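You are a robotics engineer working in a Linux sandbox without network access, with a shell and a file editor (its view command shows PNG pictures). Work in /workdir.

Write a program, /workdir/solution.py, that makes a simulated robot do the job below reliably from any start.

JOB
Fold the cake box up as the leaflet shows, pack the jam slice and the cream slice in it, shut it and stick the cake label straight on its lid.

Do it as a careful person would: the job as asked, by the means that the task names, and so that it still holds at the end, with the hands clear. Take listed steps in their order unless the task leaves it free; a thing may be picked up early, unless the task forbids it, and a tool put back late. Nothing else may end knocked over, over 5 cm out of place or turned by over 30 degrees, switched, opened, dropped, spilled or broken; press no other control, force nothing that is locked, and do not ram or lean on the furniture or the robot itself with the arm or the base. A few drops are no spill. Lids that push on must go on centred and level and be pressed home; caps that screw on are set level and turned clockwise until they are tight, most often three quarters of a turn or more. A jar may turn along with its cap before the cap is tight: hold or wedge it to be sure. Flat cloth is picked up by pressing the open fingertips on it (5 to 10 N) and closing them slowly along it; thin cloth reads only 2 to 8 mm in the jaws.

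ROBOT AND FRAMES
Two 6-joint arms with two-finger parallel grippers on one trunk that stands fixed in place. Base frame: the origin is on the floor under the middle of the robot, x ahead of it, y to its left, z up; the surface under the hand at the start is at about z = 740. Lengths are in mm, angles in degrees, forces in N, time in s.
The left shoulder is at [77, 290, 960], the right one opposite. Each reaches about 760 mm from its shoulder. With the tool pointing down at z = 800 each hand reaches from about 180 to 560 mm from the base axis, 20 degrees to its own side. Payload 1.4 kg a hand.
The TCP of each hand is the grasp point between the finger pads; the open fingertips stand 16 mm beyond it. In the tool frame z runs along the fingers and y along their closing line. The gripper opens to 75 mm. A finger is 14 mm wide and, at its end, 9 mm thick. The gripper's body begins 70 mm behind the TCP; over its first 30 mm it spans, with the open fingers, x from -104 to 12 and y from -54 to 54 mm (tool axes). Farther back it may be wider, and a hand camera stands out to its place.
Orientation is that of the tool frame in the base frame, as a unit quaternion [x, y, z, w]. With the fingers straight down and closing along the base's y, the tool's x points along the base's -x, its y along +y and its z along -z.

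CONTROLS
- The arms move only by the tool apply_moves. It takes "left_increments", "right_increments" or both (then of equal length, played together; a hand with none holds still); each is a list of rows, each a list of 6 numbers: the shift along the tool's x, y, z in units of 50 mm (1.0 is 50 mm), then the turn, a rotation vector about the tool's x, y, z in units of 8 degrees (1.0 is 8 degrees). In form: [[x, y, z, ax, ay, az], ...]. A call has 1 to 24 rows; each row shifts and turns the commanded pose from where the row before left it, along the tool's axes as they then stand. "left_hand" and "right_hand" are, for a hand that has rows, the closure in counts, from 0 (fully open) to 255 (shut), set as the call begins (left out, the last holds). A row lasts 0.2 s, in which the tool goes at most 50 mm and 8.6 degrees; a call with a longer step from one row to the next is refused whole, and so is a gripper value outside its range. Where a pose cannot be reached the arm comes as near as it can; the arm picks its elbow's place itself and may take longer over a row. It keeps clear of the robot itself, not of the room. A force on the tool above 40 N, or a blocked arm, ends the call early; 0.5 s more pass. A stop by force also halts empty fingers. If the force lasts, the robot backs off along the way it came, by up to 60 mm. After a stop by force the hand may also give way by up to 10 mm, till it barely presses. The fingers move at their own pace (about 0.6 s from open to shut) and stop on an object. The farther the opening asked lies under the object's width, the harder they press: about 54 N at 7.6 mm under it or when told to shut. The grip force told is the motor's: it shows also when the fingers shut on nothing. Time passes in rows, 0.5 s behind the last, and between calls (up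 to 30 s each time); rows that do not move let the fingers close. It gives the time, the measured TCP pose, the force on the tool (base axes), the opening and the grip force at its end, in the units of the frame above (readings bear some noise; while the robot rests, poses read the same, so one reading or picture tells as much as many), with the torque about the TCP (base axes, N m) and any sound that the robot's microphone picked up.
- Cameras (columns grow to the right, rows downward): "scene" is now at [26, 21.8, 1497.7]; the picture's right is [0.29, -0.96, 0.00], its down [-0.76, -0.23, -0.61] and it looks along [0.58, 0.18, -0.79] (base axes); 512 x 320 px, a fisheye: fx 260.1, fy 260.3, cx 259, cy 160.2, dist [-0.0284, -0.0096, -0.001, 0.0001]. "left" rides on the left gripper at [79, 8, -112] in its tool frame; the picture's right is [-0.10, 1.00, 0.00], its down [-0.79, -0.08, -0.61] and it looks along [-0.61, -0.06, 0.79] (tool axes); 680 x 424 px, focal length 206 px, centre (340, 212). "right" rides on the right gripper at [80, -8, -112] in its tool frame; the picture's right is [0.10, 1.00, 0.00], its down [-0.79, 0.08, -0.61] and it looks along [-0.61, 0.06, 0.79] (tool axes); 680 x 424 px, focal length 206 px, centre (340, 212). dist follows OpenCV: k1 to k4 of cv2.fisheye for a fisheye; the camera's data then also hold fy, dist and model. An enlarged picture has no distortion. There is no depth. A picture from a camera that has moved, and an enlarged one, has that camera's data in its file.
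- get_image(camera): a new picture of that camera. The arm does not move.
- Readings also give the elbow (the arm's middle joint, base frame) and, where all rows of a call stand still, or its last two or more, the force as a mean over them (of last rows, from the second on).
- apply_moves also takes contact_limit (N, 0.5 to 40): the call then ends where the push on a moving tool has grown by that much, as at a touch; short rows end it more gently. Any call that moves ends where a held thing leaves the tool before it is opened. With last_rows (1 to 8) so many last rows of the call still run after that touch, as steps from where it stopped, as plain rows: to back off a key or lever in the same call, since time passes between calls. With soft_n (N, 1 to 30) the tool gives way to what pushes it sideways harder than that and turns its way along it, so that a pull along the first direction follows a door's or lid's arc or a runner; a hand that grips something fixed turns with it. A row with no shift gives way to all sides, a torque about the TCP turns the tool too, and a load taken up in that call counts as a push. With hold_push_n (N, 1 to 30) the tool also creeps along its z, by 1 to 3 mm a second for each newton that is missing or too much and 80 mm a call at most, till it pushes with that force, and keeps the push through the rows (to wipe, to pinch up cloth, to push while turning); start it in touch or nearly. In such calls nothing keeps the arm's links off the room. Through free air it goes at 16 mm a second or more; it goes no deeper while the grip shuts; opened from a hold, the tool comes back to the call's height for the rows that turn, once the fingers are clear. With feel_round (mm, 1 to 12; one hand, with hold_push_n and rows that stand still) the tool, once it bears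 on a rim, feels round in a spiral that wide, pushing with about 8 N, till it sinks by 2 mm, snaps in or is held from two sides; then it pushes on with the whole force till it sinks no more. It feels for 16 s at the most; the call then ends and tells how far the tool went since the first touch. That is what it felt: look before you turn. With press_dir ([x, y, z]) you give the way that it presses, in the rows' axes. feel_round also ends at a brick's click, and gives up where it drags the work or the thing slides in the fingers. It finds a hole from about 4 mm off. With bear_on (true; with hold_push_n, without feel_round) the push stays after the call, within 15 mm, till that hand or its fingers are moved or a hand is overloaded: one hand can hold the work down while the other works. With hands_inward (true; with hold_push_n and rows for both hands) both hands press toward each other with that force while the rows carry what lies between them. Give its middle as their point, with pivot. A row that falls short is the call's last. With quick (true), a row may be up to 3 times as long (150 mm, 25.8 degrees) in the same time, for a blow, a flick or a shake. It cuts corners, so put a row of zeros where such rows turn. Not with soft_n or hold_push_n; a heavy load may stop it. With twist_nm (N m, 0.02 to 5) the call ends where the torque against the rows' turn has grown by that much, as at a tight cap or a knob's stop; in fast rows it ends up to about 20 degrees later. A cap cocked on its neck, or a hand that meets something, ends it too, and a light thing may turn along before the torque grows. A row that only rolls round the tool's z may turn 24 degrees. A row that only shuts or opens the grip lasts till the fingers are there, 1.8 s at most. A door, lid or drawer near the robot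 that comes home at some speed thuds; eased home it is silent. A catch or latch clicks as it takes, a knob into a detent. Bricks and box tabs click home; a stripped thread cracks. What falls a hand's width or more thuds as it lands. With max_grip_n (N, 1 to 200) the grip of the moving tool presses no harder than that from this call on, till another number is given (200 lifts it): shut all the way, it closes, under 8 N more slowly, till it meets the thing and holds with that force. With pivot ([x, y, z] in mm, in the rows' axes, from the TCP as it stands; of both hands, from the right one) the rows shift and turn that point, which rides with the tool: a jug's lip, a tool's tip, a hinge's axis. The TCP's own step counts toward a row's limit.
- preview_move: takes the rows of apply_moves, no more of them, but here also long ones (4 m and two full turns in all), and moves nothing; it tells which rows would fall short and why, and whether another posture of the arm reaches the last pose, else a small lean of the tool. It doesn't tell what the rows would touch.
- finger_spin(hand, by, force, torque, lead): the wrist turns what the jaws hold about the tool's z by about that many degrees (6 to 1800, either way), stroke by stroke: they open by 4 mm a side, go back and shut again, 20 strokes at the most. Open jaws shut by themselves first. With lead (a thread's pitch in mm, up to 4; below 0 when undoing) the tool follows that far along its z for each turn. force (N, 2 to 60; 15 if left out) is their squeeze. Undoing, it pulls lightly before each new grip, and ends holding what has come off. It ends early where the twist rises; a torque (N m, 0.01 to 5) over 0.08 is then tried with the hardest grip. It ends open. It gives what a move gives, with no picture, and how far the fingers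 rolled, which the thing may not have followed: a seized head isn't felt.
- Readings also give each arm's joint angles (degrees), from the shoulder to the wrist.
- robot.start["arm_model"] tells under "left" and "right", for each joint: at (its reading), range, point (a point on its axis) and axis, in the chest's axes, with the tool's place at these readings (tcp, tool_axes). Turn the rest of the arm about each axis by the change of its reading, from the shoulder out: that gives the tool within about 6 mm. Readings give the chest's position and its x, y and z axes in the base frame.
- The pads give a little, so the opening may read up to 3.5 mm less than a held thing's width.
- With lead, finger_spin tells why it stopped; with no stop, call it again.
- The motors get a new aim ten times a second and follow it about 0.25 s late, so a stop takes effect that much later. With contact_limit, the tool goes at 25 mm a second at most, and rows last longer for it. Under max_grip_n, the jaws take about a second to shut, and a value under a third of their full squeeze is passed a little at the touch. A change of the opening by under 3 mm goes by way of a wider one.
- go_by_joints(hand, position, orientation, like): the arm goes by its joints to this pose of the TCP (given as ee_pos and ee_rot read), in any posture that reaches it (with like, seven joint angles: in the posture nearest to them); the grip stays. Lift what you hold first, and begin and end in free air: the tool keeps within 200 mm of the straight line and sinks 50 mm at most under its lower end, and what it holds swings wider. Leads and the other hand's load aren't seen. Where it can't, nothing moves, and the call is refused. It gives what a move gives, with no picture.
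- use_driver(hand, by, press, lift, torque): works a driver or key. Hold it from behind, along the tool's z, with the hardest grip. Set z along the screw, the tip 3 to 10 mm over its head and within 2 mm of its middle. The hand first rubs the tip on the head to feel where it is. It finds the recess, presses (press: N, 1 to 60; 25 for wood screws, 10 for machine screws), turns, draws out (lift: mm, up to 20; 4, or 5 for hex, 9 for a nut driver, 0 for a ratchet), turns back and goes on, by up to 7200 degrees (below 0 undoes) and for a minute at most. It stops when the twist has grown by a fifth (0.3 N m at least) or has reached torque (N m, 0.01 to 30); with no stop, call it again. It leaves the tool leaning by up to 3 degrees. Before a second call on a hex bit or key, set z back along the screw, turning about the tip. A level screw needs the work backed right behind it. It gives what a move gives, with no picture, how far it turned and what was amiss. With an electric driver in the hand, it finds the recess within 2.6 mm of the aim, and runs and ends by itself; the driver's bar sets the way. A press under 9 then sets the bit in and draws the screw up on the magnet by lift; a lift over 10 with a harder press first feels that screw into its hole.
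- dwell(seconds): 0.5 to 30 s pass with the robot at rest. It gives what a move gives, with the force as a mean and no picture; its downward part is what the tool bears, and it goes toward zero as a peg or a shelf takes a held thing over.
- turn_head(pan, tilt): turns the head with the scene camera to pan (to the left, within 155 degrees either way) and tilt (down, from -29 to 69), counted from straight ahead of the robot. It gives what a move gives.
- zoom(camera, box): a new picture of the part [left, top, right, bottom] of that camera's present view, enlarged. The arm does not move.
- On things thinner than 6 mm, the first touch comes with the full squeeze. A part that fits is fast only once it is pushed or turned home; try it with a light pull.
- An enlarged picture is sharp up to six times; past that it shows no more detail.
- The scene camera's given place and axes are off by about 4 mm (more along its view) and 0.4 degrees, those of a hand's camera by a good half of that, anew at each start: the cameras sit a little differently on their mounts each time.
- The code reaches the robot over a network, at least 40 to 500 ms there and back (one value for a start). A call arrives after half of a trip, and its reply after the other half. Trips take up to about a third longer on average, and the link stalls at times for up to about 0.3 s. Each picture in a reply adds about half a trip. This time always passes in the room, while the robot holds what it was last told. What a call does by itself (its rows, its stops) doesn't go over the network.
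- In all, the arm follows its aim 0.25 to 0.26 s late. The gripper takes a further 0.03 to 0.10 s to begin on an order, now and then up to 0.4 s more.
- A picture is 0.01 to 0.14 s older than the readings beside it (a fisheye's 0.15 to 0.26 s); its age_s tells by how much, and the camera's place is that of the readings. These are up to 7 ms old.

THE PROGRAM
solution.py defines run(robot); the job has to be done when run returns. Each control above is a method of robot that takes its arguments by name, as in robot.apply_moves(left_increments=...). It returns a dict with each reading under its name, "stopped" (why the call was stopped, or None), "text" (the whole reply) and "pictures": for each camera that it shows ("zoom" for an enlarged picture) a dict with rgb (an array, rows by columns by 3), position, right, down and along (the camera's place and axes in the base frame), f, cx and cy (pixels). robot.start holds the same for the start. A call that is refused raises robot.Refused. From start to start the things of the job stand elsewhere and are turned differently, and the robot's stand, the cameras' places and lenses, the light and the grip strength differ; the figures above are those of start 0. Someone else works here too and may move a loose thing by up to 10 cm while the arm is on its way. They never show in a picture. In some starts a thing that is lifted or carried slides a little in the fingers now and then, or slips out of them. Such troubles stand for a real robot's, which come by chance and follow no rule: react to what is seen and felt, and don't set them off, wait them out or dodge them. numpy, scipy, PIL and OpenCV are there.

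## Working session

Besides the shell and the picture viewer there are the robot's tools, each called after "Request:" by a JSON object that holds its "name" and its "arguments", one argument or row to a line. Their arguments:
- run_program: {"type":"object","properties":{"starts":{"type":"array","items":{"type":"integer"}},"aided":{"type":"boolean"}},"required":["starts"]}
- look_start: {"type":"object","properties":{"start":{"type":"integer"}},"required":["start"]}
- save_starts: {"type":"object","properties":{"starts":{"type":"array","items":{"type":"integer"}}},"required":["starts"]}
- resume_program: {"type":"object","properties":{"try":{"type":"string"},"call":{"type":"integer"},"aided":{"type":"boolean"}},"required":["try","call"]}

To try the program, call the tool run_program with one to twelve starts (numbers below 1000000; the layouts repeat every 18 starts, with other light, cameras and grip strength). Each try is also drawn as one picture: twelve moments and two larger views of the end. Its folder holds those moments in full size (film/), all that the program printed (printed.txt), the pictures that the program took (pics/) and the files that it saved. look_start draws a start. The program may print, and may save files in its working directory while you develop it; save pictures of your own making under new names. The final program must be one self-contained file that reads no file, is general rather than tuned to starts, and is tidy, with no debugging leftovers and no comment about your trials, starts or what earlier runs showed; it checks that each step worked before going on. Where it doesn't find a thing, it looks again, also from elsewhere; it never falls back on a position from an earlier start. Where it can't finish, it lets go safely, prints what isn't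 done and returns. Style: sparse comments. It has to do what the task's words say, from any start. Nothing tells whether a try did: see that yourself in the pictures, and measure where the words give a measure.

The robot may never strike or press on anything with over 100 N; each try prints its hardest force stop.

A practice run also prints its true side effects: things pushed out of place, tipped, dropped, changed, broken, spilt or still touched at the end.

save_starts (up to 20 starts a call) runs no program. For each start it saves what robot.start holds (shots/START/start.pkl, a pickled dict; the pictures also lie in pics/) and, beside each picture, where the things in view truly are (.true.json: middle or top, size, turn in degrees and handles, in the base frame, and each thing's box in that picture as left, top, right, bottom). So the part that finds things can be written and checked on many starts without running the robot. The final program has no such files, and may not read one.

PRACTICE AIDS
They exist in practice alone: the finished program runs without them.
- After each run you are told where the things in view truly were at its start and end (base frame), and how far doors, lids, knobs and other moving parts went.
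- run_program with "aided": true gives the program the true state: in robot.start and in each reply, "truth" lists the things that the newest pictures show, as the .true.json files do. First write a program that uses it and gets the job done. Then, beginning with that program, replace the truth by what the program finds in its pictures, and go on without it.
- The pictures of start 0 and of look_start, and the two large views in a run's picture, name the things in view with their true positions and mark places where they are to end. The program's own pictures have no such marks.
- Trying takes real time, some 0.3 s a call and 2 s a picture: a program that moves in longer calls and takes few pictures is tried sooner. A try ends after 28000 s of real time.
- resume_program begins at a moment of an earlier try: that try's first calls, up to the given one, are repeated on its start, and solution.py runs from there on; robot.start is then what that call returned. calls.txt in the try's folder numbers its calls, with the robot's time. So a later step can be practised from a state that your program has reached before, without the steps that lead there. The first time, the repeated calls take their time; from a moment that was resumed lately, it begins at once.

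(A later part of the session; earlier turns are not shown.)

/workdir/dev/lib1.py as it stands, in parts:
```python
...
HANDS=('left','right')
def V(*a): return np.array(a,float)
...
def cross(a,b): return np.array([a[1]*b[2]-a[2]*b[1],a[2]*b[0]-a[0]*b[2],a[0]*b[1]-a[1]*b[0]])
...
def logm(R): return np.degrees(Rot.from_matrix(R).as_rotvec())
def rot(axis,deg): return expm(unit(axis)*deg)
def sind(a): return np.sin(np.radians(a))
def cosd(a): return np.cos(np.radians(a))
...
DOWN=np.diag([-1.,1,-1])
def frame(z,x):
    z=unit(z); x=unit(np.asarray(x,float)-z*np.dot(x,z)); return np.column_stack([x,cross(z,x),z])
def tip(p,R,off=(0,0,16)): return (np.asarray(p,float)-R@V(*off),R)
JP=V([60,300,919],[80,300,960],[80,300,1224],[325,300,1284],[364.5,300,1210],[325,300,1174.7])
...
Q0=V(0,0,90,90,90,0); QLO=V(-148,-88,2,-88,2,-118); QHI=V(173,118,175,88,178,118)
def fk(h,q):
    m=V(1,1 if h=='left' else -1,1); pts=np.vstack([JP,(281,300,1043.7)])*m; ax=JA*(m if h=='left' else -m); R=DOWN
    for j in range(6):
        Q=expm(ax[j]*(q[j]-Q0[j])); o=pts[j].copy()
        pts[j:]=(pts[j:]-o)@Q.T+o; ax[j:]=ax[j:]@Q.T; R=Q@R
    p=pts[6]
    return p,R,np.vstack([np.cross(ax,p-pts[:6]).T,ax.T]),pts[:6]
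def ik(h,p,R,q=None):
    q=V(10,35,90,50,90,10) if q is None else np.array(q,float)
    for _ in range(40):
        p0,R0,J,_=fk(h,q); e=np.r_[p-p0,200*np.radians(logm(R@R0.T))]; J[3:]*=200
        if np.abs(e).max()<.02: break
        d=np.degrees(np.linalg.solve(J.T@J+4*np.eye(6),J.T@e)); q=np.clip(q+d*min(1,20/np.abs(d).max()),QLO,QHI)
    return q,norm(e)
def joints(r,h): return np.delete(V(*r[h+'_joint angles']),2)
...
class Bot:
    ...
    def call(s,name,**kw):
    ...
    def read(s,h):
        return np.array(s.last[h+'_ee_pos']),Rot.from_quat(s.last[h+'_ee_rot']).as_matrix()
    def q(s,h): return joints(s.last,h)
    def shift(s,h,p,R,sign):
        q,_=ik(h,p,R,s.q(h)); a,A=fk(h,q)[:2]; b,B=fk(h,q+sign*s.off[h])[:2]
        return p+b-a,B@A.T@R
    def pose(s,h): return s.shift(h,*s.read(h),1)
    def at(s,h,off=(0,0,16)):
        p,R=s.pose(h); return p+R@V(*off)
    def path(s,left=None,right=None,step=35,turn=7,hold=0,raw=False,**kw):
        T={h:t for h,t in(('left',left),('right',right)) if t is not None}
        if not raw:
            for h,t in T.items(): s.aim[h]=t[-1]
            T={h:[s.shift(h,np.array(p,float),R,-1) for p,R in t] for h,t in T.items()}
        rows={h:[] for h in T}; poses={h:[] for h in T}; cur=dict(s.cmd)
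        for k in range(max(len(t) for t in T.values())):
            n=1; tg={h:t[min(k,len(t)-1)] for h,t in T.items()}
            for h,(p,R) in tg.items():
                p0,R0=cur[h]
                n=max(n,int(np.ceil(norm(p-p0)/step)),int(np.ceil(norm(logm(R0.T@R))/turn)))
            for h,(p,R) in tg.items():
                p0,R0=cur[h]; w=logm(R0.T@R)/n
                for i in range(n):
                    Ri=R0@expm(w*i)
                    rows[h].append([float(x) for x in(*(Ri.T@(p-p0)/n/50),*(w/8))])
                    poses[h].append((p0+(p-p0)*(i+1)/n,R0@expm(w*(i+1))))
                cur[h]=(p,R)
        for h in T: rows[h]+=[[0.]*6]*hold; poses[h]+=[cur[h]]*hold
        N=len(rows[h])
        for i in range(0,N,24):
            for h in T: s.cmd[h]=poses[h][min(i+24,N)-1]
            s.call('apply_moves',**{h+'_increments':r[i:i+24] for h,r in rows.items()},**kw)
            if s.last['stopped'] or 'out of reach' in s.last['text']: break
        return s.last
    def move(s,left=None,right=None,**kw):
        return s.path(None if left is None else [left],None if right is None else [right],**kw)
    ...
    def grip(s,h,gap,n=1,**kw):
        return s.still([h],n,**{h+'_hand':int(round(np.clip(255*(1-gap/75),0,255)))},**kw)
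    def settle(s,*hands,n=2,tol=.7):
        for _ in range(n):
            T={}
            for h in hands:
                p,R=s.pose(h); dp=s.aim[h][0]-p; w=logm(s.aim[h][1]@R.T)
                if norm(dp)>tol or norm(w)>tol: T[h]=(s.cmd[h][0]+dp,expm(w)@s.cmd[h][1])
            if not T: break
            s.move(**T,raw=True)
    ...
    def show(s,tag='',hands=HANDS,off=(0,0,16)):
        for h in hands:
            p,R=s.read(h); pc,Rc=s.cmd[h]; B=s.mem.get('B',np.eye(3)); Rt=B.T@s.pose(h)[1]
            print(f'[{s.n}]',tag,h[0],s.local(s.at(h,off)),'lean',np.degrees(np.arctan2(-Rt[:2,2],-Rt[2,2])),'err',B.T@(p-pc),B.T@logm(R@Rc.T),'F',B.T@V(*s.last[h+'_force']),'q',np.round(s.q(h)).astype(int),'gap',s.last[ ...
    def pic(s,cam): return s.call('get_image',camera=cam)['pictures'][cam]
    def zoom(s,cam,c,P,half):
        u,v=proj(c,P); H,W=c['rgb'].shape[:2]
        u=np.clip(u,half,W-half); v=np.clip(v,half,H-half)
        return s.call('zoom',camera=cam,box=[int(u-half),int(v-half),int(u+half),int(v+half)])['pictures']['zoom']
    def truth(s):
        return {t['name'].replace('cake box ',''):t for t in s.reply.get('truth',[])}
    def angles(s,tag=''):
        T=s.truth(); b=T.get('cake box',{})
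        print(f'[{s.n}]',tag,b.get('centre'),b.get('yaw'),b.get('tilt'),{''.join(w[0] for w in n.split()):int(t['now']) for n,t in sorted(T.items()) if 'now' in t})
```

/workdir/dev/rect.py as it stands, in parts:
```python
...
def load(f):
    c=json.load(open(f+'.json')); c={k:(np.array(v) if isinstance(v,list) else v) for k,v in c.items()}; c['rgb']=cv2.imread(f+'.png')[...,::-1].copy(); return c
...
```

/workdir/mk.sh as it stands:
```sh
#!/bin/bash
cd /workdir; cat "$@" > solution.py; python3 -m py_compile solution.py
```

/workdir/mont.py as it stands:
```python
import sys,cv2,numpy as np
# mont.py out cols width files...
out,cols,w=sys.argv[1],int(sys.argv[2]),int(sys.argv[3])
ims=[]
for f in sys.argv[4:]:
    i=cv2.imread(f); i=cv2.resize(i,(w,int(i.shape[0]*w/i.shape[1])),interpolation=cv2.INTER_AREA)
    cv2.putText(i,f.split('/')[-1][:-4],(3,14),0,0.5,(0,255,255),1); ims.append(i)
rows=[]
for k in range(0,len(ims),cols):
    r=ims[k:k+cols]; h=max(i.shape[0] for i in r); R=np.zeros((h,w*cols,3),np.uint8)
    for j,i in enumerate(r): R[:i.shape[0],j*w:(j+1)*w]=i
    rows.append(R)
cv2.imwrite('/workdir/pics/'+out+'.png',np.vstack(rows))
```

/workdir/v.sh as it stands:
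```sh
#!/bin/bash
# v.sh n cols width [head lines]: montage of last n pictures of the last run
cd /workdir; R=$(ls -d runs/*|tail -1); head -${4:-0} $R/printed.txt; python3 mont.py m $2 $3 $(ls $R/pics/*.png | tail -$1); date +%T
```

```bash
cd /workdir; head -20 runs/017_start3/printed.txt | cut -c1-330; ./v.sh 2 2 500
```

```text
  [43] ['stopped in row 2 (left hand): the force on the tool passed its limit at 40 N (the readings are from after the stop); the commanded pose is now the measured one']
[44]  l [-44.6  10.7  19.5] lean [-22.7  -2.4] err [ 0.2  9.9 -0.5] [ 2.3 -0.7  0.4] F [2.4 7.8 1.5] q [27 56 72 38 71 29] gap 75.1 0.0
[44]  r [-12.2 -63.3  11.7] lean [ 26.6 -14.4] err [12.9  0.8  0.7] [-4.2  1.4 -9.9] F [-1.   0.7 -0.4] q [ 38  33 118   3  78 -35] gap 75.0 0.4
[45] hold l [-44.8  10.5  14.9] lean [-22.8  -2.1] err [-0.   9.9 -5.1] [ 1.9 -0.8  0.5] F [-6.9 -7.4 15.9] q [27 57 71 37 70 29] gap 74.4 0.1
[49]  r [  53.9 -100.8    2.1] lean [ 13.8 -11.8] err [ 20.6 -14.2  -3.1] [-4.3  0.1 -9.9] F [ 3.9 -3.5  2.4] q [ 33  30 121  13  84 -51] gap 75.0 0.1
[50] 45 r [ 67.1 -90.3  19.9] lean [12.6 -8.7] err [ 22.  -14.8  -7.7] [-4.2 -0.6 -9.7] F [-0.2 -0.6 -1.1] q [ 28  30 115  22  82 -45] gap 75.0 0.1
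[50]  [445.0, -55.0, 741.0] -89.0 0 {'bw': 0, 'fw': 5, 'lbe': 1, 'lfe': 0, 'liw': 0, 'low': 0, 'lwt': 0, 'rfe': 0, 'riw': 0, 'row': 0, 'rwt': 0}
[52] rest [445.0, -55.0, 741.0] -89.0 0 {'bw': 0, 'fw': 5, 'lbe': 1, 'lfe': 0, 'liw': 0, 'llw': 0, 'low': 0, 'lwt': 0, 'rfe': 0, 'row': 0, 'rwt': 0}
[53] 70 r [ 68.5 -76.8  31.2] lean [12.8 -9.2] err [ 23.5 -13.4  -4.7] [-3.8 -0.3 -9.8] F [ 0.1 -1.  -0.2] q [ 27  30 112  25  82 -46] gap 75.0 0.0
[53]  [445.0, -55.0, 741.0] -89.0 0 {'bw': 0, 'fw': 5, 'lbe': 1, 'lfe': 0, 'liw': 0, 'low': 0, 'lwt': 0, 'rfe': 0, 'riw': 0, 'row': 0, 'rwt': 0}
[54] rest [445.0, -55.0, 741.0] -89.0 0 {'bw': 0, 'fw': 5, 'lbe': 1, 'lfe': 0, 'liw': 0, 'llw': 0, 'low': 0, 'lwt': 0, 'rfe': 0, 'row': 0, 'rwt': 0}
[55] 90 r [ 70.8 -63.6  33.5] lean [12.9 -9.4] err [ 25.8 -14.4  -6. ] [-3.6 -0.2 -9.7] F [-0.7 -0.9  0.1] q [ 26  32 108  27  82 -47] gap 75.0 0.0
[55]  [445.0, -55.0, 741.0] -89.0 0 {'bw': 0, 'fw': 5, 'lbe': 1, 'lfe': 0, 'liw': 0, 'low': 0, 'lwt': 0, 'rfe': 0, 'riw': 0, 'row': 0, 'rwt': 0}
[56] rest [445.0, -55.0, 741.0] -89.0 0 {'bw': 0, 'fw': 5, 'lbe': 1, 'lfe': 0, 'liw': 0, 'llw': 0, 'low': 0, 'lwt': 0, 'rfe': 0, 'row': 0, 'rwt': 0}
[57] 110 r [ 71.8 -49.7  32. ] lean [12.9 -9.4] err [ 26.8 -15.   -6.2] [-3.6 -0.2 -9.7] F [ 0.3 -2.6  0.4] q [ 24  34 105  28  82 -48] gap 75.0 0.1
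[57]  [445.0, -55.0, 741.0] -89.0 0 {'bw': 0, 'lbe': 0, 'lfe': 0, 'liw': 0, 'low': 0, 'lwt': 0, 'rbe': 0, 'rfe': 0, 'riw': 0, 'row': 0, 'rwt': 0}
[58] rest [445.0, -55.0, 741.0] -89.0 0 {'bw': 0, 'fw': 5, 'lbe': 0, 'lfe': 0, 'liw': 0, 'llw': 0, 'low': 0, 'lwt': 0, 'rfe': 0, 'row': 0, 'rwt': 0}
[59] 130 r [ 74.2 -35.9  25.6] lean [13.1 -9.4] err [ 29.3 -14.5  -6.5] [-3.6 -0.1 -9.9] F [ 0.9 -2.2 -0.2] q [ 23  37 102  29  81 -49] gap 75.0 0.1
[59]  [445.0, -55.0, 741.0] -89.0 0 {'bw': 0, 'lbe': 0, 'lfe': 0, 'liw': 0, 'low': 0, 'lwt': 0, 'rbe': 0, 'rfe': 0, 'riw': 0, 'row': 0, 'rwt': 0}
[60] rest [445.0, -55.0, 741.0] -89.0 0 {'bw': 0, 'fw': 5, 'lbe': 0, 'lfe': 0, 'liw': 0, 'llw': 0, 'low': 0, 'lwt': 0, 'rfe': 0, 'row': 0, 'rwt': 0}
11:26:56
```

View /workdir/pics/m.png

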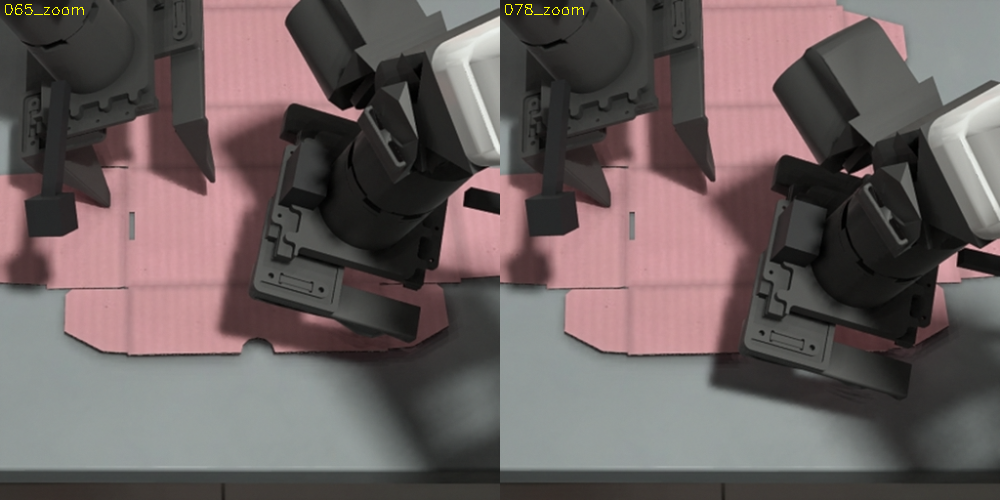

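```bash
cd /workdir; cat > dev/hs.py <<'E'
import sys,glob; exec(open('dev/lib1.py').read())
run=glob.glob('runs/%s*'%sys.argv[1])[0]; a,z=int(sys.argv[2]),int(sys.argv[3]); hands=sys.argv[4:] or HANDS
for n,name,kw,cmd,r,_ in pickle.load(open(run+'/hist.pkl','rb')):
    if a<=n<=z and 'left_ee_pos' in r:
        for h in hands:
            p=V(*r[h+'_ee_pos']); R=Rot.from_quat(r[h+'_ee_rot']).as_matrix()
            print(n,r['clock'],h[0],len(kw.get(h+'_increments',[])),{k:v for k,v in kw.items() if 'incr' not in k and k not in('pivot','press_dir')},p,'err',p-cmd[h][0],logm(R@cmd[h][1].T),'F',V(*r[h+'_force']),np.round(joints(r,h)).astype(int))
E
python3 dev/hs.py 016 29 38 right;python3 dev/hs.py 017 39 46 right
```

```text
29 62.2 r 6 {'right_hand': 255, 'max_grip_n': 12, 'hold_push_n': 25} [344.9 -68.2 757.9] err [-12.6 -11.3 -25.7] [-4.2  0.6  1.4] F [-4.4  6.2 17.9] [ 50  62  71  66 106 -32]
30 63.5 r 4 {'hold_push_n': 25} [351.7 -69.2 766.7] err [ -5.8 -12.3 -16.9] [-3.6 18.4  1.8] F [-6.4  2.1 20.1] [ 46  74  47  88  96 -42]
31 64.6 r 2 {'right_hand': 0} [350.  -76.4 774. ] err [ -1.7  -6.9 -32.4] [-0.1  1.4 -0. ] F [ 4.9 11.3  8.4] [ 45  72  49  89  95 -43]
32 67.0 r 10 {'right_hand': 0} [348.3 -88.3 767.2] err [0. 0. 0.] [0. 0. 0.] F [ 2.2  0.5 -0.6] [ 26  35 113  26  57 -53]
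33 68.2 r 3 {} [359.5 -92.4 757.8] err [-3.  -0.1 -8.2] [-1.   0.2  0.6] F [ 5.6  1.9 -3.7] [ 24  32 125   6  54 -57]
34 68.9 r 1 {} [364.6 -95.7 763.2] err [-1.  -3.4 -9.7] [-1.4 -0.1  0.5] F [ 4.6  2.1 -2.5] [ 23  31 125   6  54 -57]
35 71.1 r 8 {'hold_push_n': 25} [368.  -84.8 755.9] err [  2.4   7.5 -17. ] [-1.5  0.8 -1.5] F [ -4.7 -11.2  16.9] [ 25  33 124   4  55 -53]
36 77.7 r 6 {'right_hand': 255, 'max_grip_n': 12, 'hold_push_n': 25} [367.4 -72.3 755.7] err [  1.8  20.  -17.2] [0.2 0.1 0.1] F [-3.1 -6.1 13.8] [ 26  34 123   2  54 -53]
37 79.0 r 4 {'hold_push_n': 25} [373.6 -69.1 765.7] err [ 8.  23.2 -7.2] [ 3.5 20.1 -0.6] F [-9.8 -8.4 20.9] [ 22  44 102  31  42 -55]
38 80.0 r 2 {'right_hand': 0} [361.7 -67.7 773.8] err [-11.8   1.4 -32.1] [-2.4  1.1  1.1] F [5.7 1.4 0.4] [ 23  42 103  33  44 -54]
39 78.6 r 2 {} [372.6   7.6 766.2] err [ -0.2  28.  -51.3] [ 2.7 -2.9  1.6] F [ 1.3 -0.4 -0.1] [ 29  46 104  11  36 -48]
40 80.6 r 7 {} [375.9 -23.7 764. ] err [  6.9  74.2 -37. ] [11.5 -3.8  3.3] F [-2.8  4.2  9.6] [ 40  34 117   2  78 -44]
41 83.6 r 0 {} [377.5 -38.6 761.4] err [  1.6 -14.9  -2.6] [ 0.8  4.  -9.5] F [3.4 2.7 6. ] [ 38  34 117   3  78 -35]
42 84.6 r 0 {} [376.9 -41.8 760.5] err [  1.  -18.1  -3.5] [  1.2   5.6 -13.1] F [5.1 1.7 7. ] [ 38  34 118   3  78 -32]
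43 85.8 r 0 {} [376.9 -34.7 765.6] err [  1.  -11.    1.6] [  2.    4.5 -10.1] F [0.8 0.8 0.4] [ 38  33 117   3  77 -34]
44 86.5 r 0 {} [376.7 -36.6 764.7] err [  0.8 -12.9   0.7] [ 1.4  4.2 -9.9] F [ 0.7  1.  -0.4] [ 38  33 118   3  78 -35]
45 89.1 r 0 {'hold_push_n': 20, 'bear_on': True} [376.7 -36.9 764.6] err [  0.8 -13.2   0.6] [ 1.4  4.2 -9.9] F [0.4 0.2 0.5] [ 38  33 118   3  78 -35]
```

```bash
cd /workdir; cat > dev/kp.py <<'E'
import sys,glob; exec(open('dev/lib1.py').read()); np.set_printoptions(precision=2)
A=[];T=[]
for f in sorted(glob.glob('runs/*/hist.pkl')):
    bad=set(); k=0
    H=pickle.load(open(f,'rb'))
    if H[0][0]!=1: continue
    for n,name,kw,cmd,r,_ in H:
        if name!='apply_moves': continue
        for h in HANDS:
            if h+'_increments' not in kw: continue
            if 'hold_push_n' in kw or 'soft_n' in kw or r['stopped'] or 'out of reach' in r['text']: bad.add(h)
            if h in bad: continue
            p=V(*r[h+'_ee_pos']); R=Rot.from_quat(r[h+'_ee_rot']).as_matrix(); q,_=ik(h,p,R,joints(r,h)); qc,e=ik(h,*cmd[h],q)
            J=fk(h,q)[2]; J[:3]/=1000; A.append(np.radians(q-qc)); T.append(J.T@np.r_[r[h+'_force'],r[h+'_moment']]); k+=1
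    print(f,k)
A=np.array(A);T=np.array(T)
for j in range(6):
    k,c=np.polyfit(A[:,j],T[:,j],1); print(j,'kp %.1f c %.2f res %.2f'%(k,c,np.std(T[:,j]-k*A[:,j]-c)),'tau pct',np.percentile(T[:,j],[2,10,50,90,98]),'dq',np.degrees(np.percentile(A[:,j],[2,10,50,90,98])))
E
python3 dev/kp.py
```

```text
runs/009_start2/hist.pkl 15
runs/010_start8/hist.pkl 0
runs/011_start8/hist.pkl 17
runs/012_start8/hist.pkl 2
runs/013_start3/hist.pkl 5
runs/014_start3/hist.pkl 18
runs/015_start3/hist.pkl 5
runs/016_start3/hist.pkl 5
0 kp 43.4 c -0.02 res 0.32 tau pct [-1.21 -0.44  0.04  0.32  0.58] dq [-0.93 -0.32  0.05  0.25  0.46]
1 kp 22.5 c -0.01 res 0.63 tau pct [-1.7  -0.6  -0.1   0.72  1.43] dq [-1.51 -0.61 -0.18  0.55  0.87]
2 kp 26.2 c 0.05 res 1.10 tau pct [-1.91 -1.63 -0.03  1.32  2.73] dq [-1.02 -0.57 -0.06  0.59  0.81]
3 kp 6.2 c 0.06 res 0.82 tau pct [-1.28 -0.91  0.12  0.77  2.07] dq [-0.53 -0.31  0.22  0.83  1.84]
4 kp 11.9 c -0.02 res 0.14 tau pct [-0.38 -0.16 -0.01  0.23  0.71] dq [-0.51 -0.34  0.16  0.83  3.2 ]
5 kp 7.4 c 0.00 res 0.10 tau pct [-0.25 -0.19  0.03  0.12  0.2 ] dq [-1.27 -0.48  0.13  0.37  0.5 ]
```

```bash
cd /workdir
cat > dev/e11.py <<'E'
def run(robot):
    b=Bot(robot); b.off={'right':V(.6,-.26,.63,-1.18,.66,-4.12),'left':V(-.04,.63,-.64,1.76,.43,.26)}
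    P={'right':V(335,-290,740),'left':V(470,260,740)}
    R={'right':rot(Z,60)@DOWN,'left':DOWN}
    b.move(**{h:tip(P[h]+V(0,0,15),R[h]) for h in HANDS},left_hand=255,right_hand=255,hold=2)
    for d in([0,0,0],[0,0,-10],[0,0,-20],[0,0,-30],[15,0,-30],[30,0,-30],[0,0,-30],[-15,0,-30],[-30,0,-30],[0,0,-30],[0,20,-30],[0,40,-30],[0,0,-30],[0,-20,-30],[0,-40,-30],[0,0,-30],[0,0,-20],[0,0,-10],[0,0,0],[0,0,10]):
        b.move(**{h:tip(P[h]+V(*d),R[h]) for h in HANDS},hold=2,step=10)
E
./mk.sh dev/lib1.py dev/e11.py
```

```text
(no output)
```

Request:
{"name": "run_program", "arguments": {
  "starts": [3]
}}

```text
start 3: the program ran to its end; ended at 34 s after 21 calls; force stops 0; side effects: none; picture: runs/018_start3/film.png
truly, at the start (base frame, mm): cake box middle [407.0, -41.0, 741.0], turned -89.0 degrees; jam slice middle [354.0, 199.0, 753.0], turned -63.0 degrees; cake box inside top [411.0, -41.0, 742.0], turned -89.0 degrees; cream slice middle [621.0, 228.0, 753.0], turned -139.0 degrees; cake label middle [468.0, -371.0, 815.0], turned -108.0 degrees; cake box right front ear middle [339.0, -145.0, 741.0], turned to -0.0 degrees (shut 90.0, open 0.0); cake box left front ear middle [335.0, 61.0, 741.0], turned to -0.0 degrees (shut 90.0, open 0.0); cake box right outer wall middle [409.0, -153.0, 741.0], turned to -0.0 degrees (shut 90.0, open 0.0); cake box right wall top middle [409.0, -181.0, 741.0], turned to -0.0 degrees (shut 90.0, open 0.0); cake box front wall middle [335.0, -42.0, 741.0], turned to 0.0 degrees (shut 90.0, open 0.0); cake box right inner wall middle [410.0, -209.0, 741.0], turned to -0.0 degrees (shut 90.0, open 0.0); cake box left outer wall middle [405.0, 71.0, 741.0], turned to -0.0 degrees (shut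 90.0, open 0.0); cake box left wall top middle [405.0, 99.0, 741.0], turned to -0.0 degrees (shut 90.0, open 0.0); cake box left inner wall middle [404.0, 127.0, 741.0], turned to -0.0 degrees (shut 90.0, open 0.0); cake box right back ear middle [479.0, -143.0, 741.0], turned to 0.0 degrees (shut 90.0, open 0.0); cake box left back ear middle [475.0, 63.0, 741.0], turned to 0.0 degrees (shut 90.0, open 0.0)
truly, at the end (base frame, mm): cake box middle [407.0, -41.0, 741.0], turned -89.0 degrees; jam slice middle [354.0, 199.0, 753.0], turned -63.0 degrees; cake box inside top [411.0, -41.0, 742.0], turned -89.0 degrees; cream slice middle [621.0, 228.0, 753.0], turned -139.0 degrees; cake label middle [468.0, -371.0, 815.0], turned -108.0 degrees; cake box right inner wall middle [410.0, -209.0, 741.0], turned to -0.0 degrees (shut 90.0, open 0.0); cake box right wall top middle [409.0, -181.0, 741.0], turned to -0.0 degrees (shut 90.0, open 0.0); cake box right front ear middle [339.0, -145.0, 741.0], turned to -0.0 degrees (shut 90.0, open 0.0); cake box left inner wall middle [404.0, 127.0, 741.0], turned to -0.0 degrees (shut 90.0, open 0.0); cake box right outer wall middle [409.0, -153.0, 741.0], turned to -0.0 degrees (shut 90.0, open 0.0); cake box left wall top middle [405.0, 99.0, 741.0], turned to -0.0 degrees (shut 90.0, open 0.0); cake box left back ear middle [475.0, 63.0, 741.0], turned to 0.0 degrees (shut 90.0, open 0.0); cake box left outer wall middle [405.0, 71.0, 741.0], turned to -0.0 degrees (shut 90.0, open 0.0); label feeder middle [513.0, -386.0, 777.0], turned -108.0 degrees; cake box right back ear middle [479.0, -143.0, 741.0], turned to 0.0 degrees (shut 90.0, open 0.0); cake box left lid wing middle [549.0, 58.0, 741.0], turned to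 0.0 degrees (shut 90.0, open 0.0)
truly, parts that move: cake box right front ear turns from 90 (shut) to 0 (open) degrees: -0 at the start, -0 to -0 on the way, -0 at the end; cake box left front ear turns from 90 (shut) to 0 (open) degrees: -0 at the start, -0 to -0 on the way, -0 at the end; cake box right outer wall turns from 90 (shut) to 0 (open) degrees: -0 at the start, -0 to -0 on the way, -0 at the end; cake box right wall top turns from 90 (shut) to 0 (open) degrees: -0 at the start, -0 to -0 on the way, -0 at the end; cake box front wall turns from 90 (shut) to 0 (open) degrees: 0 at the start, 0 to 0 on the way, 0 at the end; cake box right inner wall turns from 90 (shut) to 0 (open) degrees: -0 at the start, -0 to -0 on the way, -0 at the end; cake box left outer wall turns from 90 (shut) to 0 (open) degrees: -0 at the start, -0 to -0 on the way, -0 at the end; cake box left wall top turns from 90 (shut) to 0 (open) degrees: -0 at the start, -0 to -0 on the way, -0 at the end
```

```bash
cd /workdir; cat > dev/kp2.py <<'E'
import sys,glob; exec(open('dev/lib1.py').read()); np.set_printoptions(precision=2)
H=pickle.load(open(sorted(glob.glob('runs/*/hist.pkl'))[-1],'rb'))
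for h in HANDS:
    A=[];T=[]
    for n,name,kw,cmd,r,_ in H:
        p=V(*r[h+'_ee_pos']); R=Rot.from_quat(r[h+'_ee_rot']).as_matrix(); q,_=ik(h,p,R,joints(r,h)); qc,e=ik(h,*cmd[h],q)
        J=fk(h,q)[2]; J[:3]/=1000; A.append(np.radians(q-qc)); T.append(J.T@np.r_[r[h+'_force'],r[h+'_moment']])
        if h=='right': print(n,np.round(p+R@V(0,0,16),1),V(*r[h+'_force']),np.round(np.degrees(A[-1]),1),np.round(T[-1],1))
    A=np.array(A);T=np.array(T)
    for j in range(6):
        k,c=np.polyfit(A[:,j],T[:,j],1); print(j,'kp %.1f c %.2f res %.2f'%(k,c,np.std(T[:,j]-k*A[:,j]-c)))
E
python3 dev/kp2.py
```

```text
0 kp 69.8 c 0.04 res 0.27
1 kp 68.8 c -0.07 res 0.72
2 kp 68.0 c -0.31 res 0.75
3 kp 16.1 c -0.26 res 0.48
4 kp 11.5 c -0.07 res 0.11
5 kp 9.8 c 0.00 res 0.03
1 [ 332.4 -289.2  755.7] [-1.1 -0.1  0.6] [ 0.1  0.3 -0.5  0.3  0.2  0.3] [-0.1  0.1  0.4  0.3  0.   0.1]
2 [ 333.  -288.8  742.9] [0.3 0.  1.3] [ 0.2 -0.  -0.7  0.8  0.3  0.4] [-0.  -0.3 -0.2  0.   0.1  0. ]
3 [ 331.7 -289.1  738.1] [-2.2  0.2  8.9] [ 0.1 -1.2 -0.6  1.8  0.2  0.4] [ 0.  -1.7 -0.1  0.9  0.1  0.1]
4 [ 331.9 -289.5  737.7] [-2.5  0.9 16. ] [ 0.1 -2.9 -1.   4.2  0.3  0.3] [ 0.3 -3.6 -1.   1.   0.2  0.1]
5 [ 332.  -289.4  737.6] [-4.8  1.6 24.9] [ 0.2 -4.8 -1.2  6.4  0.4  0.4] [ 0.5 -5.6 -1.3  1.7  0.2  0.2]
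6 [ 332.3 -289.4  737.9] [-5.   2.6 24.3] [ 0.6 -4.4 -0.8  8.4  0.5  0.8] [ 0.8 -5.6 -1.2  1.8  0.1  0.2]
7 [ 332.8 -289.6  738.9] [-5.4  3.8 22.5] [ 1.  -4.2 -0.1 10.3  0.5  1.3] [ 1.2 -4.9 -0.6  2.2  0.   0.3]
8 [ 331.9 -289.4  737.5] [-0.3  2.6 26.2] [ 0.3 -4.2 -2.   7.2  0.7  0.6] [ 0.7 -6.7 -3.3  0.8  0.1  0.1]
9 [ 330.8 -289.5  737.2] [ 0.2  2.6 27.4] [ 0.2 -4.3 -2.6  5.4  1.3  0.5] [ 0.7 -6.7 -3.5  0.8  0.3  0.1]
10 [ 328.4 -289.7  736.5] [ 1.4  2.1 27.9] [ 0.3 -4.2 -3.2  3.8  2.1  0.4] [ 0.5 -7.1 -4.3  0.2  0.5 -0. ]
11 [ 331.9 -289.4  737.5] [-3.6  3.5 24.7] [ 0.9 -4.6 -1.3  6.3  1.6  1. ] [ 1.  -5.6 -1.8  1.5  0.1  0.2]
12 [ 331.5 -286.6  738. ] [-2.1 -1.5 21.3] [-0.3 -3.9 -1.4  7.   4.8 -0.4] [-0.4 -4.9 -1.5  1.4  0.9 -0. ]
13 [ 331.  -285.5  738.4] [-2.  -5.8 18.3] [-1.3 -3.5 -0.7  6.7  8.8 -1.3] [-1.5 -3.8 -0.5  1.7  1.7 -0.1]
14 [ 332.1 -289.7  737.4] [ 1.   6.4 25.9] [ 0.8 -4.2 -1.9  7.   1.5  0.7] [ 1.7 -6.9 -4.   0.5 -0.3  0.1]
15 [ 332.5 -291.7  737.6] [-2.8  8.5 28.3] [ 2.2 -4.4 -2.4  7.5 -1.8  2.1] [ 2.4 -7.  -2.9  1.2 -0.5  0.3]
16 [ 332.9 -292.9  738.6] [-1.7 12.3 27.8] [ 2.6 -5.  -2.4  7.9 -7.   2.6] [ 3.5 -7.  -3.3  1.  -1.6  0.4]
17 [ 331.8 -289.5  737.4] [-4.4  0.8 24.6] [ 0.4 -4.3 -1.8  7.   0.9  0.6] [ 0.3 -5.4 -1.3  1.8  0.3  0.1]
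18 [ 332.  -289.3  737.9] [ 0.6  2.  15.8] [ 0.5 -2.3 -1.8  5.1  0.9  0.6] [ 0.5 -4.2 -2.3  0.4  0.1  0. ]
19 [ 332.1 -289.2  738.3] [1.8 1.3 7.3] [ 0.5 -0.8 -1.1  2.4  0.8  0.6] [ 0.3 -2.2 -1.7 -0.1  0.   0. ]
20 [ 332.3 -289.3  739.6] [ 3.2  1.1 -1.3] [ 0.3  0.7 -0.7  0.3  0.7  0.4] [ 0.2 -0.3 -1.3 -0.8 -0.1 -0. ]
21 [ 329.2 -291.2  748. ] [-0.8 -0.5 -1.8] [ 0.1  0.6  0.  -0.2  0.7  0.1] [-0.1  0.6  0.6  0.1  0.1  0. ]
0 kp 70.4 c 0.02 res 0.27
1 kp 71.5 c -0.57 res 0.74
2 kp 86.2 c 0.35 res 0.57
3 kp 11.8 c -0.16 res 0.45
4 kp 11.8 c -0.06 res 0.16
5 kp 8.6 c 0.02 res 0.06
```

```bash
cd /workdir
python3 - <<'E'
s=open('dev/lib1.py').read()
s=s.replace("""    def shift(s,h,p,R,sign):
        q,_=ik(h,p,R,s.q(h)); a,A=fk(h,q)[:2]; b,B=fk(h,q+sign*s.off[h])[:2]
        return p+b-a,B@A.T@R
    def pose(s,h): return s.shift(h,*s.read(h),1)""","""    def shift(s,h,sign,p,R,F=None,off=(0,0,16)):
        q,_=ik(h,p,R,s.q(h)); a,A,J,_=fk(h,q); dq=sign*s.off[h]
        if F is not None: dq=dq+np.degrees(J.T@np.r_[F,cross(R@V(*off),F)]/1000/KP)
        b,B=fk(h,q+dq)[:2]
        return p+b-a,B@A.T@R
    def pose(s,h): return s.shift(h,1,*s.read(h))""")
s=s.replace("T={h:[s.shift(h,np.array(p,float),R,-1) for p,R in t] for h,t in T.items()}","T={h:[s.shift(h,-1,*w) for w in t] for h,t in T.items()}")
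s=s.replace("def fk(h,q):","KP=V(80,80,80,10,10,10)\ndef fk(h,q):")
s=s.replace("def tip(p,R,off=(0,0,16)): return (np.asarray(p,float)-R@V(*off),R)","def tip(p,R,off=(0,0,16),F=None): return (np.asarray(p,float)-R@V(*off),R,F,off)")
open('dev/lib1.py','w').write(s)
E
cat > dev/x0.py <<'E'
def where(b):
    t=b.truth()['cake box']; O=V(*t['centre'][:2],740); B=rot(Z,t['yaw']); b.mem.update(O=O,B=B)
    return O,B,lambda u,v,z:O+B@V(u,v,z)
def begin(robot):
    b=Bot(robot); b.off={'right':V(.6,-.26,.63,-1.18,.66,-4.12),'left':V(-.04,.63,-.64,1.76,.43,.26)}
    b.call('turn_head',pan=0,tilt=62)
    b.move(left=(V(250,330,960),DOWN),right=(V(250,-330,960),DOWN)); b.c=b.pic('scene')
    return b
E
cat > dev/e10.py <<'E'
def run(robot):
    b=begin(robot); c=b.c; O,B,W=where(b); U,Vv=B[:,0],B[:,1]; N=-Z*22
    R=rot(U,2)@rot(Vv,25)@frame(-Z,U)
    b.move(right=tip(W(30,-66,12),R)); b.settle('right')
    b.path(right=[tip(W(30,-66,0),R),tip(W(30,-66,0),R,F=N)],step=10,hold=1); b.show('press',['right'])
    b.grip('right',0,6,max_grip_n=12); b.show('grip',['right']); g=b.last['right_finger_gap']; I=(0,-g/2,16); A=b.at('right',I)
    b.path(right=[tip(A,rot(U,-a)@R,I,N) for a in(5,10,15,20)],step=15,hold=1); b.show('roll',['right']); b.angles()
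    R2=rot(U,-20)@R
    b.move(right=tip(A,R2,I),right_hand=0,hold=2); b.move(right=tip(A+Z*50,R2,I)); b.angles()
    R1=rot(Vv,20)@rot(U,10)@frame(-Z,U); F=(0,37.5,16)
    b.move(right=tip(W(50,-108,40),R1,F))
    L=rot(Vv,-22)@frame(-Z,-U)
    b.move(left=tip(W(-45,0,60),L)); b.move(left=tip(W(-45,0,12),L)); b.settle('left')
    b.path(left=[tip(W(-45,0,1),L),tip(W(-45,0,1),L,F=N)],step=10,hold=1); b.show('hold',['left']); c=b.pic('scene')
    O,B,W=where(b)
    b.move(right=tip(W(50,-106,2),R1,F)); b.settle('right'); b.show('',['right'],F)
    arc=lambda a,r:tip(W(50,-46-r*cosd(a),max(0,r*sind(a)-4)),R1,F,5*(Vv*cosd(max(0,a-45))+Z*.3))
    b.path(right=[arc(a,52) for a in(4,15,30,45)],step=10,hold=1); b.show('45',['right'],F); b.angles(); b.zoom('scene',c,W(0,-40,20),50)
    b.path(right=[tip(W(50,-110,20),R1,F),tip(W(50,-110,3),R1,F)],step=8); b.angles('rest')
    for top in(65,85,105,125):
        b.path(right=[arc(a,52 if a<50 else 42) for a in range(15,top+1,10)],step=12,hold=1); b.show(top,['right'],F); b.angles()
        b.path(right=[tip(W(50,-70,35),R1,F),tip(W(50,-110,20),R1,F),tip(W(50,-110,6),R1,F)],step=12); b.angles('rest')
    b.zoom('scene',c,W(0,-40,20),50)
    for k in range(2): b.call('dwell',seconds=15); b.angles('wait')
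E
./mk.sh dev/lib1.py dev/x0.py dev/e10.py
```

```text
(no output)
```

Request:
{"name": "run_program", "arguments": {
  "starts": [3],
  "aided": true
}}

```text
start 3: the program ran to its end; ended at 78 s after 35 calls; force stops 0; side effects: bx box is still touched; bx box right front ear is still touched; picture: runs/019_start3/film.png
truly, at the start (base frame, mm): cake box middle [407.0, -41.0, 741.0], turned -89.0 degrees; jam slice middle [354.0, 199.0, 753.0], turned -63.0 degrees; cake box inside top [411.0, -41.0, 742.0], turned -89.0 degrees; cream slice middle [621.0, 228.0, 753.0], turned -139.0 degrees; cake label middle [468.0, -371.0, 815.0], turned -108.0 degrees; cake box right front ear middle [339.0, -145.0, 741.0], turned to -0.0 degrees (shut 90.0, open 0.0); cake box left front ear middle [335.0, 61.0, 741.0], turned to -0.0 degrees (shut 90.0, open 0.0); cake box right outer wall middle [409.0, -153.0, 741.0], turned to -0.0 degrees (shut 90.0, open 0.0); cake box right wall top middle [409.0, -181.0, 741.0], turned to -0.0 degrees (shut 90.0, open 0.0); cake box front wall middle [335.0, -42.0, 741.0], turned to 0.0 degrees (shut 90.0, open 0.0); cake box right inner wall middle [410.0, -209.0, 741.0], turned to -0.0 degrees (shut 90.0, open 0.0); cake box left outer wall middle [405.0, 71.0, 741.0], turned to -0.0 degrees (shut 90.0, open 0.0); cake box left wall top middle [405.0, 99.0, 741.0], turned to -0.0 degrees (shut 90.0, open 0.0); cake box left inner wall middle [404.0, 127.0, 741.0], turned to -0.0 degrees (shut 90.0, open 0.0); cake box right back ear middle [479.0, -143.0, 741.0], turned to 0.0 degrees (shut 90.0, open 0.0); cake box left back ear middle [475.0, 63.0, 741.0], turned to 0.0 degrees (shut 90.0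, open 0.0)
truly, at the end (base frame, mm): cake box middle [408.0, -35.0, 741.0], turned -90.0 degrees; jam slice middle [354.0, 199.0, 753.0], turned -63.0 degrees; cream slice middle [621.0, 228.0, 753.0], turned -139.0 degrees; cake label middle [468.0, -371.0, 815.0], turned -108.0 degrees; cake box right front ear middle [338.0, -138.0, 741.0], turned to -0.1 degrees (shut 90.0, open 0.0); cake box front wall middle [337.0, -35.0, 741.0], turned to -0.0 degrees (shut 90.0, open 0.0); cake box left outer wall middle [408.0, 77.0, 741.0], turned to 0.1 degrees (shut 90.0, open 0.0); cake box left front ear middle [338.0, 68.0, 741.0], turned to 0.0 degrees (shut 90.0, open 0.0); cake box back wall middle [480.0, -35.0, 741.0], turned to 0.1 degrees (shut 90.0, open 0.0); cake box right outer wall middle [409.0, -147.0, 741.0], turned to 0.2 degrees (shut 90.0, open 0.0); cake box left wall top middle [408.0, 106.0, 741.0], turned to -0.0 degrees (shut 90.0, open 0.0); cake box left back ear middle [478.0, 68.0, 741.0], turned to 0.1 degrees (shut 90.0, open 0.0); cake box right wall top middle [409.0, -175.0, 741.0], turned to -0.0 degrees (shut 90.0, open 0.0); cake box right inner wall middle [409.0, -203.0, 741.0], turned to -0.0 degrees (shut 90.0, open 0.0); cake box left inner wall middle [408.0, 133.0, 741.0], turned to -0.0 degrees (shut 90.0, open 0.0); cake box lid middle [551.0, -34.0, 741.0], turned to -0.1 degrees (shut 90.0, open 0.0)
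truly, parts that move: cake box right front ear turns from 90 (shut) to 0 (open) degrees: -0 at the start, -0.1 to -0 on the way, -0.1 at the end; cake box left front ear turns from 90 (shut) to 0 (open) degrees: -0 at the start, -0 to -0 on the way, 0 at the end; cake box right outer wall turns from 90 (shut) to 0 (open) degrees: -0 at the start, -0 to 0.2 on the way, 0.2 at the end; cake box right wall top turns from 90 (shut) to 0 (open) degrees: -0 at the start, -0 to -0 on the way, -0 at the end; cake box front wall turns from 90 (shut) to 0 (open) degrees: 0 at the start, 0 to 0.9 on the way, -0 at the end; cake box right inner wall turns from 90 (shut) to 0 (open) degrees: -0 at the start, -0 to -0 on the way, -0 at the end; cake box left outer wall turns from 90 (shut) to 0 (open) degrees: -0 at the start, -0 to 0.2 on the way, 0.1 at the end; cake box left wall top turns from 90 (shut) to 0 (open) degrees: -0 at the start, -0 to -0 on the way, -0 at the end
ght hand out of reach, approached as far as the arm can: row 1 (row 1: the arm would meet the other arm; short by 11.0 mm and 2.0 degrees)']
[27] 85 r [  79.6 -132.4   -3.9] lean [13.6 -5.4] err [0. 0. 0.] [0. 0. 0.] F [ 13.1 -10.1  16.4] q [ 36  24 133  12  82 -45] gap 74.9 0.3
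[27]  [408.0, -35.0, 741.0] -90.0 0 {'bw': 0, 'fw': 0, 'lbe': 0, 'lfe': 0, 'liw': 0, 'low': 0, 'lwt': 0, 'rfe': 0, 'riw': 0, 'row': 0, 'rwt': 0}
  [28] ['right hand out of reach, approached as far as the arm can: row 1 (row 1: the arm would meet the other arm; short by 12.0 mm and 1.0 degrees)']
[28] rest [408.0, -35.0, 741.0] -90.0 0 {'bw': 0, 'fw': 0, 'lbe': 0, 'lfe': 0, 'liw': 0, 'low': 0, 'lwt': 0, 'rfe': 0, 'riw': 0, 'row': 0, 'rwt': 0}
  [29] ['right hand out of reach, approached as far as the arm can: row 1 (row 1: the arm would meet the other arm; short by 11.0 mm and 2.0 degrees)']
[29] 105 r [  79.7 -132.4   -3.9] lean [13.5 -5.3] err [0. 0. 0.] [0. 0. 0.] F [ 12.8 -10.9  16.3] q [ 36  24 133  12  82 -45] gap 74.9 0.3
[29]  [408.0, -35.0, 741.0] -90.0 0 {'bw': 0, 'fw': 0, 'lbe': 0, 'lfe': 0, 'liw': 0, 'low': 0, 'lwt': 0, 'rfe': 0, 'riw': 0, 'row': 0, 'rwt': 0}
  [30] ['right hand out of reach, approached as far as the arm can: row 1 (row 1: the arm would meet the other arm; short by 11.0 mm and 1.0 degrees)']
[30] rest [408.0, -35.0, 741.0] -90.0 0 {'bw': 0, 'fw': 0, 'lbe': 0, 'lfe': 0, 'liw': 0, 'low': 0, 'lwt': 0, 'rfe': 0, 'riw': 0, 'row': 0, 'rwt': 0}
  [31] ['right hand out of reach, approached as far as the arm can: row 1 (row 1: the arm would meet the other arm; short by 12.0 mm and 2.0 degrees)']
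[31] 125 r [  79.7 -132.4   -4. ] lean [13.4 -5.4] err [0. 0. 0.] [0. 0. 0.] F [ 13.1 -10.3  16.6] q [ 36  24 133  12  82 -45] gap 74.9 0.3
[31]  [408.0, -35.0, 741.0] -90.0 0 {'bw': 0, 'fw': 0, 'lbe': 0, 'lfe': 0, 'liw': 0, 'low': 0, 'lwt': 0, 'rfe': 0, 'riw': 0, 'row': 0, 'rwt': 0}
  [32] ['right hand out of reach, approached as far as the arm can: row 1 (row 1: the arm would meet the other arm; short by 10.0 mm and 1.0 degrees)']
[32] rest [408.0, -35.0, 741.0] -90.0 0 {'bw': 0, 'fw': 0, 'lbe': 0, 'lfe': 0, 'liw': 0, 'low': 0, 'lwt': 0, 'rfe': 0, 'riw': 0, 'row': 0, 'rwt': 0}
[34] wait [408.0, -35.0, 741.0] -90.0 0 {'bw': 0, 'fw': 0, 'lbe': 0, 'lfe': 0, 'liw': 0, 'low': 0, 'lwt': 0, 'rfe': 0, 'riw': 0, 'row': 0, 'rwt': 0}
[35] wait [408.0, -35.0, 741.0] -90.0 0 {'bw': 0, 'fw': 0, 'lbe': 0, 'lfe': 0, 'liw': 0, 'low': 0, 'lwt': 0, 'rfe': 0, 'riw': 0, 'row': 0, 'rwt': 0}
```

```bash
cd /workdir; ./v.sh 2 2 500 16 | cut -c1-200
```

```text
[7] press r [ 33.7 -68.8  -0.2] lean [23.8 -1.4] err [-43.9  52.1  38.6] [ 9.6  9.5 -0. ] F [-0.4  2.4 22.2] q [ 34  30 123  13  70 -49] gap 74.7 0.1
[8] grip r [ 33.6 -72.6  -0. ] lean [24.  -0.5] err [-43.8  48.5  38.8] [8.8 9.7 0.3] F [-0.1 -1.6 22.9] q [ 34  30 123  13  70 -49] gap 60.2 7.6
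[9] roll r [ 33.2 -54.5   2.6] lean [25.5 14.2] err [-32.1  40.   35.8] [ 7.4  8.2 -0.4] F [-2.3  5.7 17.1] q [ 29  42 102  37  61 -55] gap 10.4 0.1
[9]  [401.0, -41.0, 741.0] -89.0 0 {'bw': 0, 'fw': 0, 'lbe': 0, 'lfe': 0, 'low': 0, 'lwt': 0, 'rbe': 0, 'rfe': 0, 'riw': 0, 'row': 0, 'rwt': 0}
[11]  [402.0, -41.0, 741.0] -89.0 0 {'bw': 0, 'fw': 0, 'lbe': 0, 'lfe': 0, 'low': 0, 'lwt': 0, 'rbe': 0, 'rfe': 0, 'riw': 0, 'row': 0, 'rwt': 0}
[17] hold l [-27.3 -26.2   4.7] lean [-27.3   7.4] err [68.8 28.2 65.4] [  3.5 -16.8  -1.3] F [-0.  -2.2 22.2] q [ 38  46  93  27  64 -49] gap 74.8 0.4
  [21] ['right hand out of reach, approached as far as the arm can: row 1 (row 1: the arm would meet the other arm; short by 19.0 mm and 4.0 degrees)']
[21]  r [  79.7 -132.4   -4.1] lean [13.5 -5.5] err [0. 0. 0.] [0. 0. 0.] F [ 14.4 -11.5  17.1] q [ 36  24 133  12  82 -45] gap 74.9 0.2
  [22] ['right hand out of reach, approached as far as the arm can: row 1 (row 1: the arm would meet the other arm; short by 10.0 mm and 2.0 degrees)']
[22] 45 r [  79.7 -132.5   -4. ] lean [13.6 -5.4] err [0. 0. 0.] [0. 0. 0.] F [ 13.4 -10.   17.3] q [ 36  24 133  12  82 -45] gap 74.9 0.3
[22]  [408.0, -35.0, 741.0] -90.0 0 {'bw': 0, 'fw': 0, 'lbe': 0, 'lfe': 0, 'liw': 0, 'low': 0, 'lwt': 0, 'rfe': 0, 'riw': 0, 'row': 0, 'rwt': 0}
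  [24] ['right hand out of reach, approached as far as the arm can: row 1 (row 1: the arm would meet the other arm; short by 7.0 mm and 1.0 degrees)']
[24] rest [408.0, -35.0, 741.0] -90.0 0 {'bw': 0, 'fw': 0, 'lbe': 0, 'lfe': 0, 'liw': 0, 'low': 0, 'lwt': 0, 'rfe': 0, 'riw': 0, 'row': 0, 'rwt': 0}
  [25] ['right hand out of reach, approached as far as the arm can: row 1 (row 1: the arm would meet the other arm; short by 12.0 mm and 2.0 degrees)']
[25] 65 r [  79.7 -132.5   -3.9] lean [13.6 -5.4] err [0. 0. 0.] [0. 0. 0.] F [ 13.6 -10.7  16. ] q [ 36  24 133  12  82 -45] gap 74.9 0.3
[25]  [408.0, -35.0, 741.0] -90.0 0 {'bw': 0, 'fw': 0, 'lbe': 0, 'lfe': 0, 'liw': 0, 'low': 0, 'lwt': 0, 'rfe': 0, 'riw': 0, 'row': 0, 'rwt': 0}
11:33:19
```

View /workdir/pics/m.png

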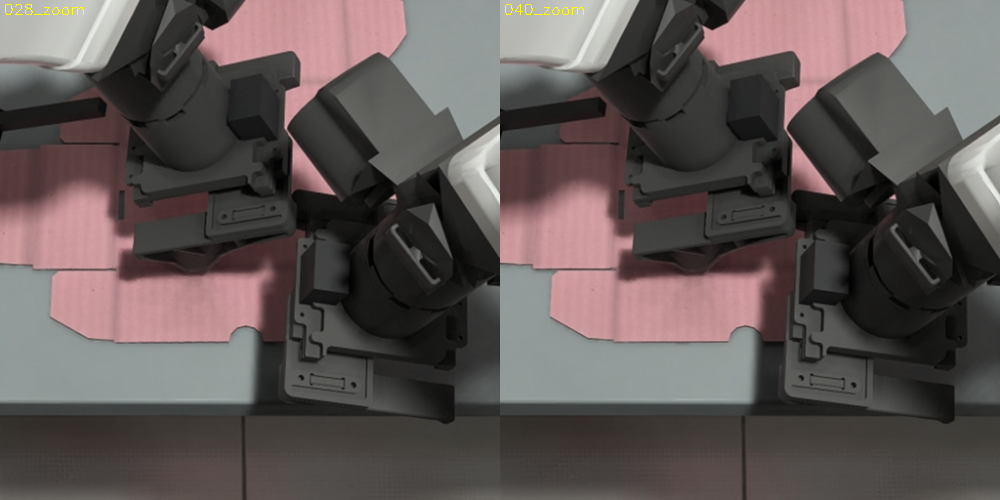

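```bash
cd /workdir; cat >> dev/x0.py <<'E'
def crack(b,h,name,E,out,cam,N,F,rolls,span=66,tilt=1.6,turn=7,beta=0):
    """E edge point, out outward direction (box coords)"""
    O,B,W=where(b); out=B@V(*out,0); ax=cross(out,Z); R0=rot(out,beta)@frame(-Z,B@V(*cam,0)); s=np.sign(R0[:,1]@out)
    R=rot(ax,-tilt)@R0; P=W(*E,0)+out*(75-span-37.5)
    print('---',name,N,F,turn,beta)
    b.move(**{h:tip(P+Z*40,R)},**{h+'_hand':0}); b.move(**{h:tip(P+Z*5,R)}); b.settle(h)
    b.path(**{h:[tip(P,R,F=-Z*3),tip(P,R,F=-Z*N)]},step=10,hold=1); b.show('press',[h])
    b.grip(h,0,5,max_grip_n=F); b.show('grip',[h]); g=b.last[h+'_finger_gap']; I=(0,-s*g/2,16); A=b.at(h,I); a0=0
    for a1 in rolls:
        b.path(**{h:[tip(A,rot(ax,a)@R,I,-Z*N) for a in np.linspace(a0,a1,int(np.ceil((a1-a0)/turn))+1)[1:]]},step=49,turn=8.5); a0=a1
        print('   roll',a1,'gap',b.last[h+'_finger_gap'],b.last[h+'_gripper_force'],'angle',b.truth().get(name,{}).get('now'))
        if b.last[h+'_finger_gap']<g-15: break
    R2=rot(ax,a0)@R; I=(0,-s*37.5,16); A=b.at(h,(0,-s*b.last[h+'_finger_gap']/2,16))
    b.move(**{h:tip(A,R2,I),h+'_hand':0},hold=2); b.path(**{h:[tip(A+Z*20-R2[:,2]*40,R2,I),tip(A+Z*90,R0,I)]}); print('   rest',b.truth().get(name,{}).get('now'))
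E
cat > dev/e12.py <<'E'
def run(robot):
    b=begin(robot)
    crack(b,'right','left front ear',(-125,-67),(-1,0),(0,-1),10,6,(21,42,56))
    crack(b,'right','left back ear',(-125,67),(-1,0),(0,-1),20,12,(21,42,56))
    crack(b,'right','left lid wing',(-121.4,153),(-1,0),(0,-1),25,20,(21,42))
    crack(b,'left','right front ear',(125,-67),(1,0),(0,-1),12,12,(21,42,56))
    b.call('dwell',seconds=20); b.angles()
E
./mk.sh dev/lib1.py dev/x0.py dev/e12.py
```

```text
(no output)
```

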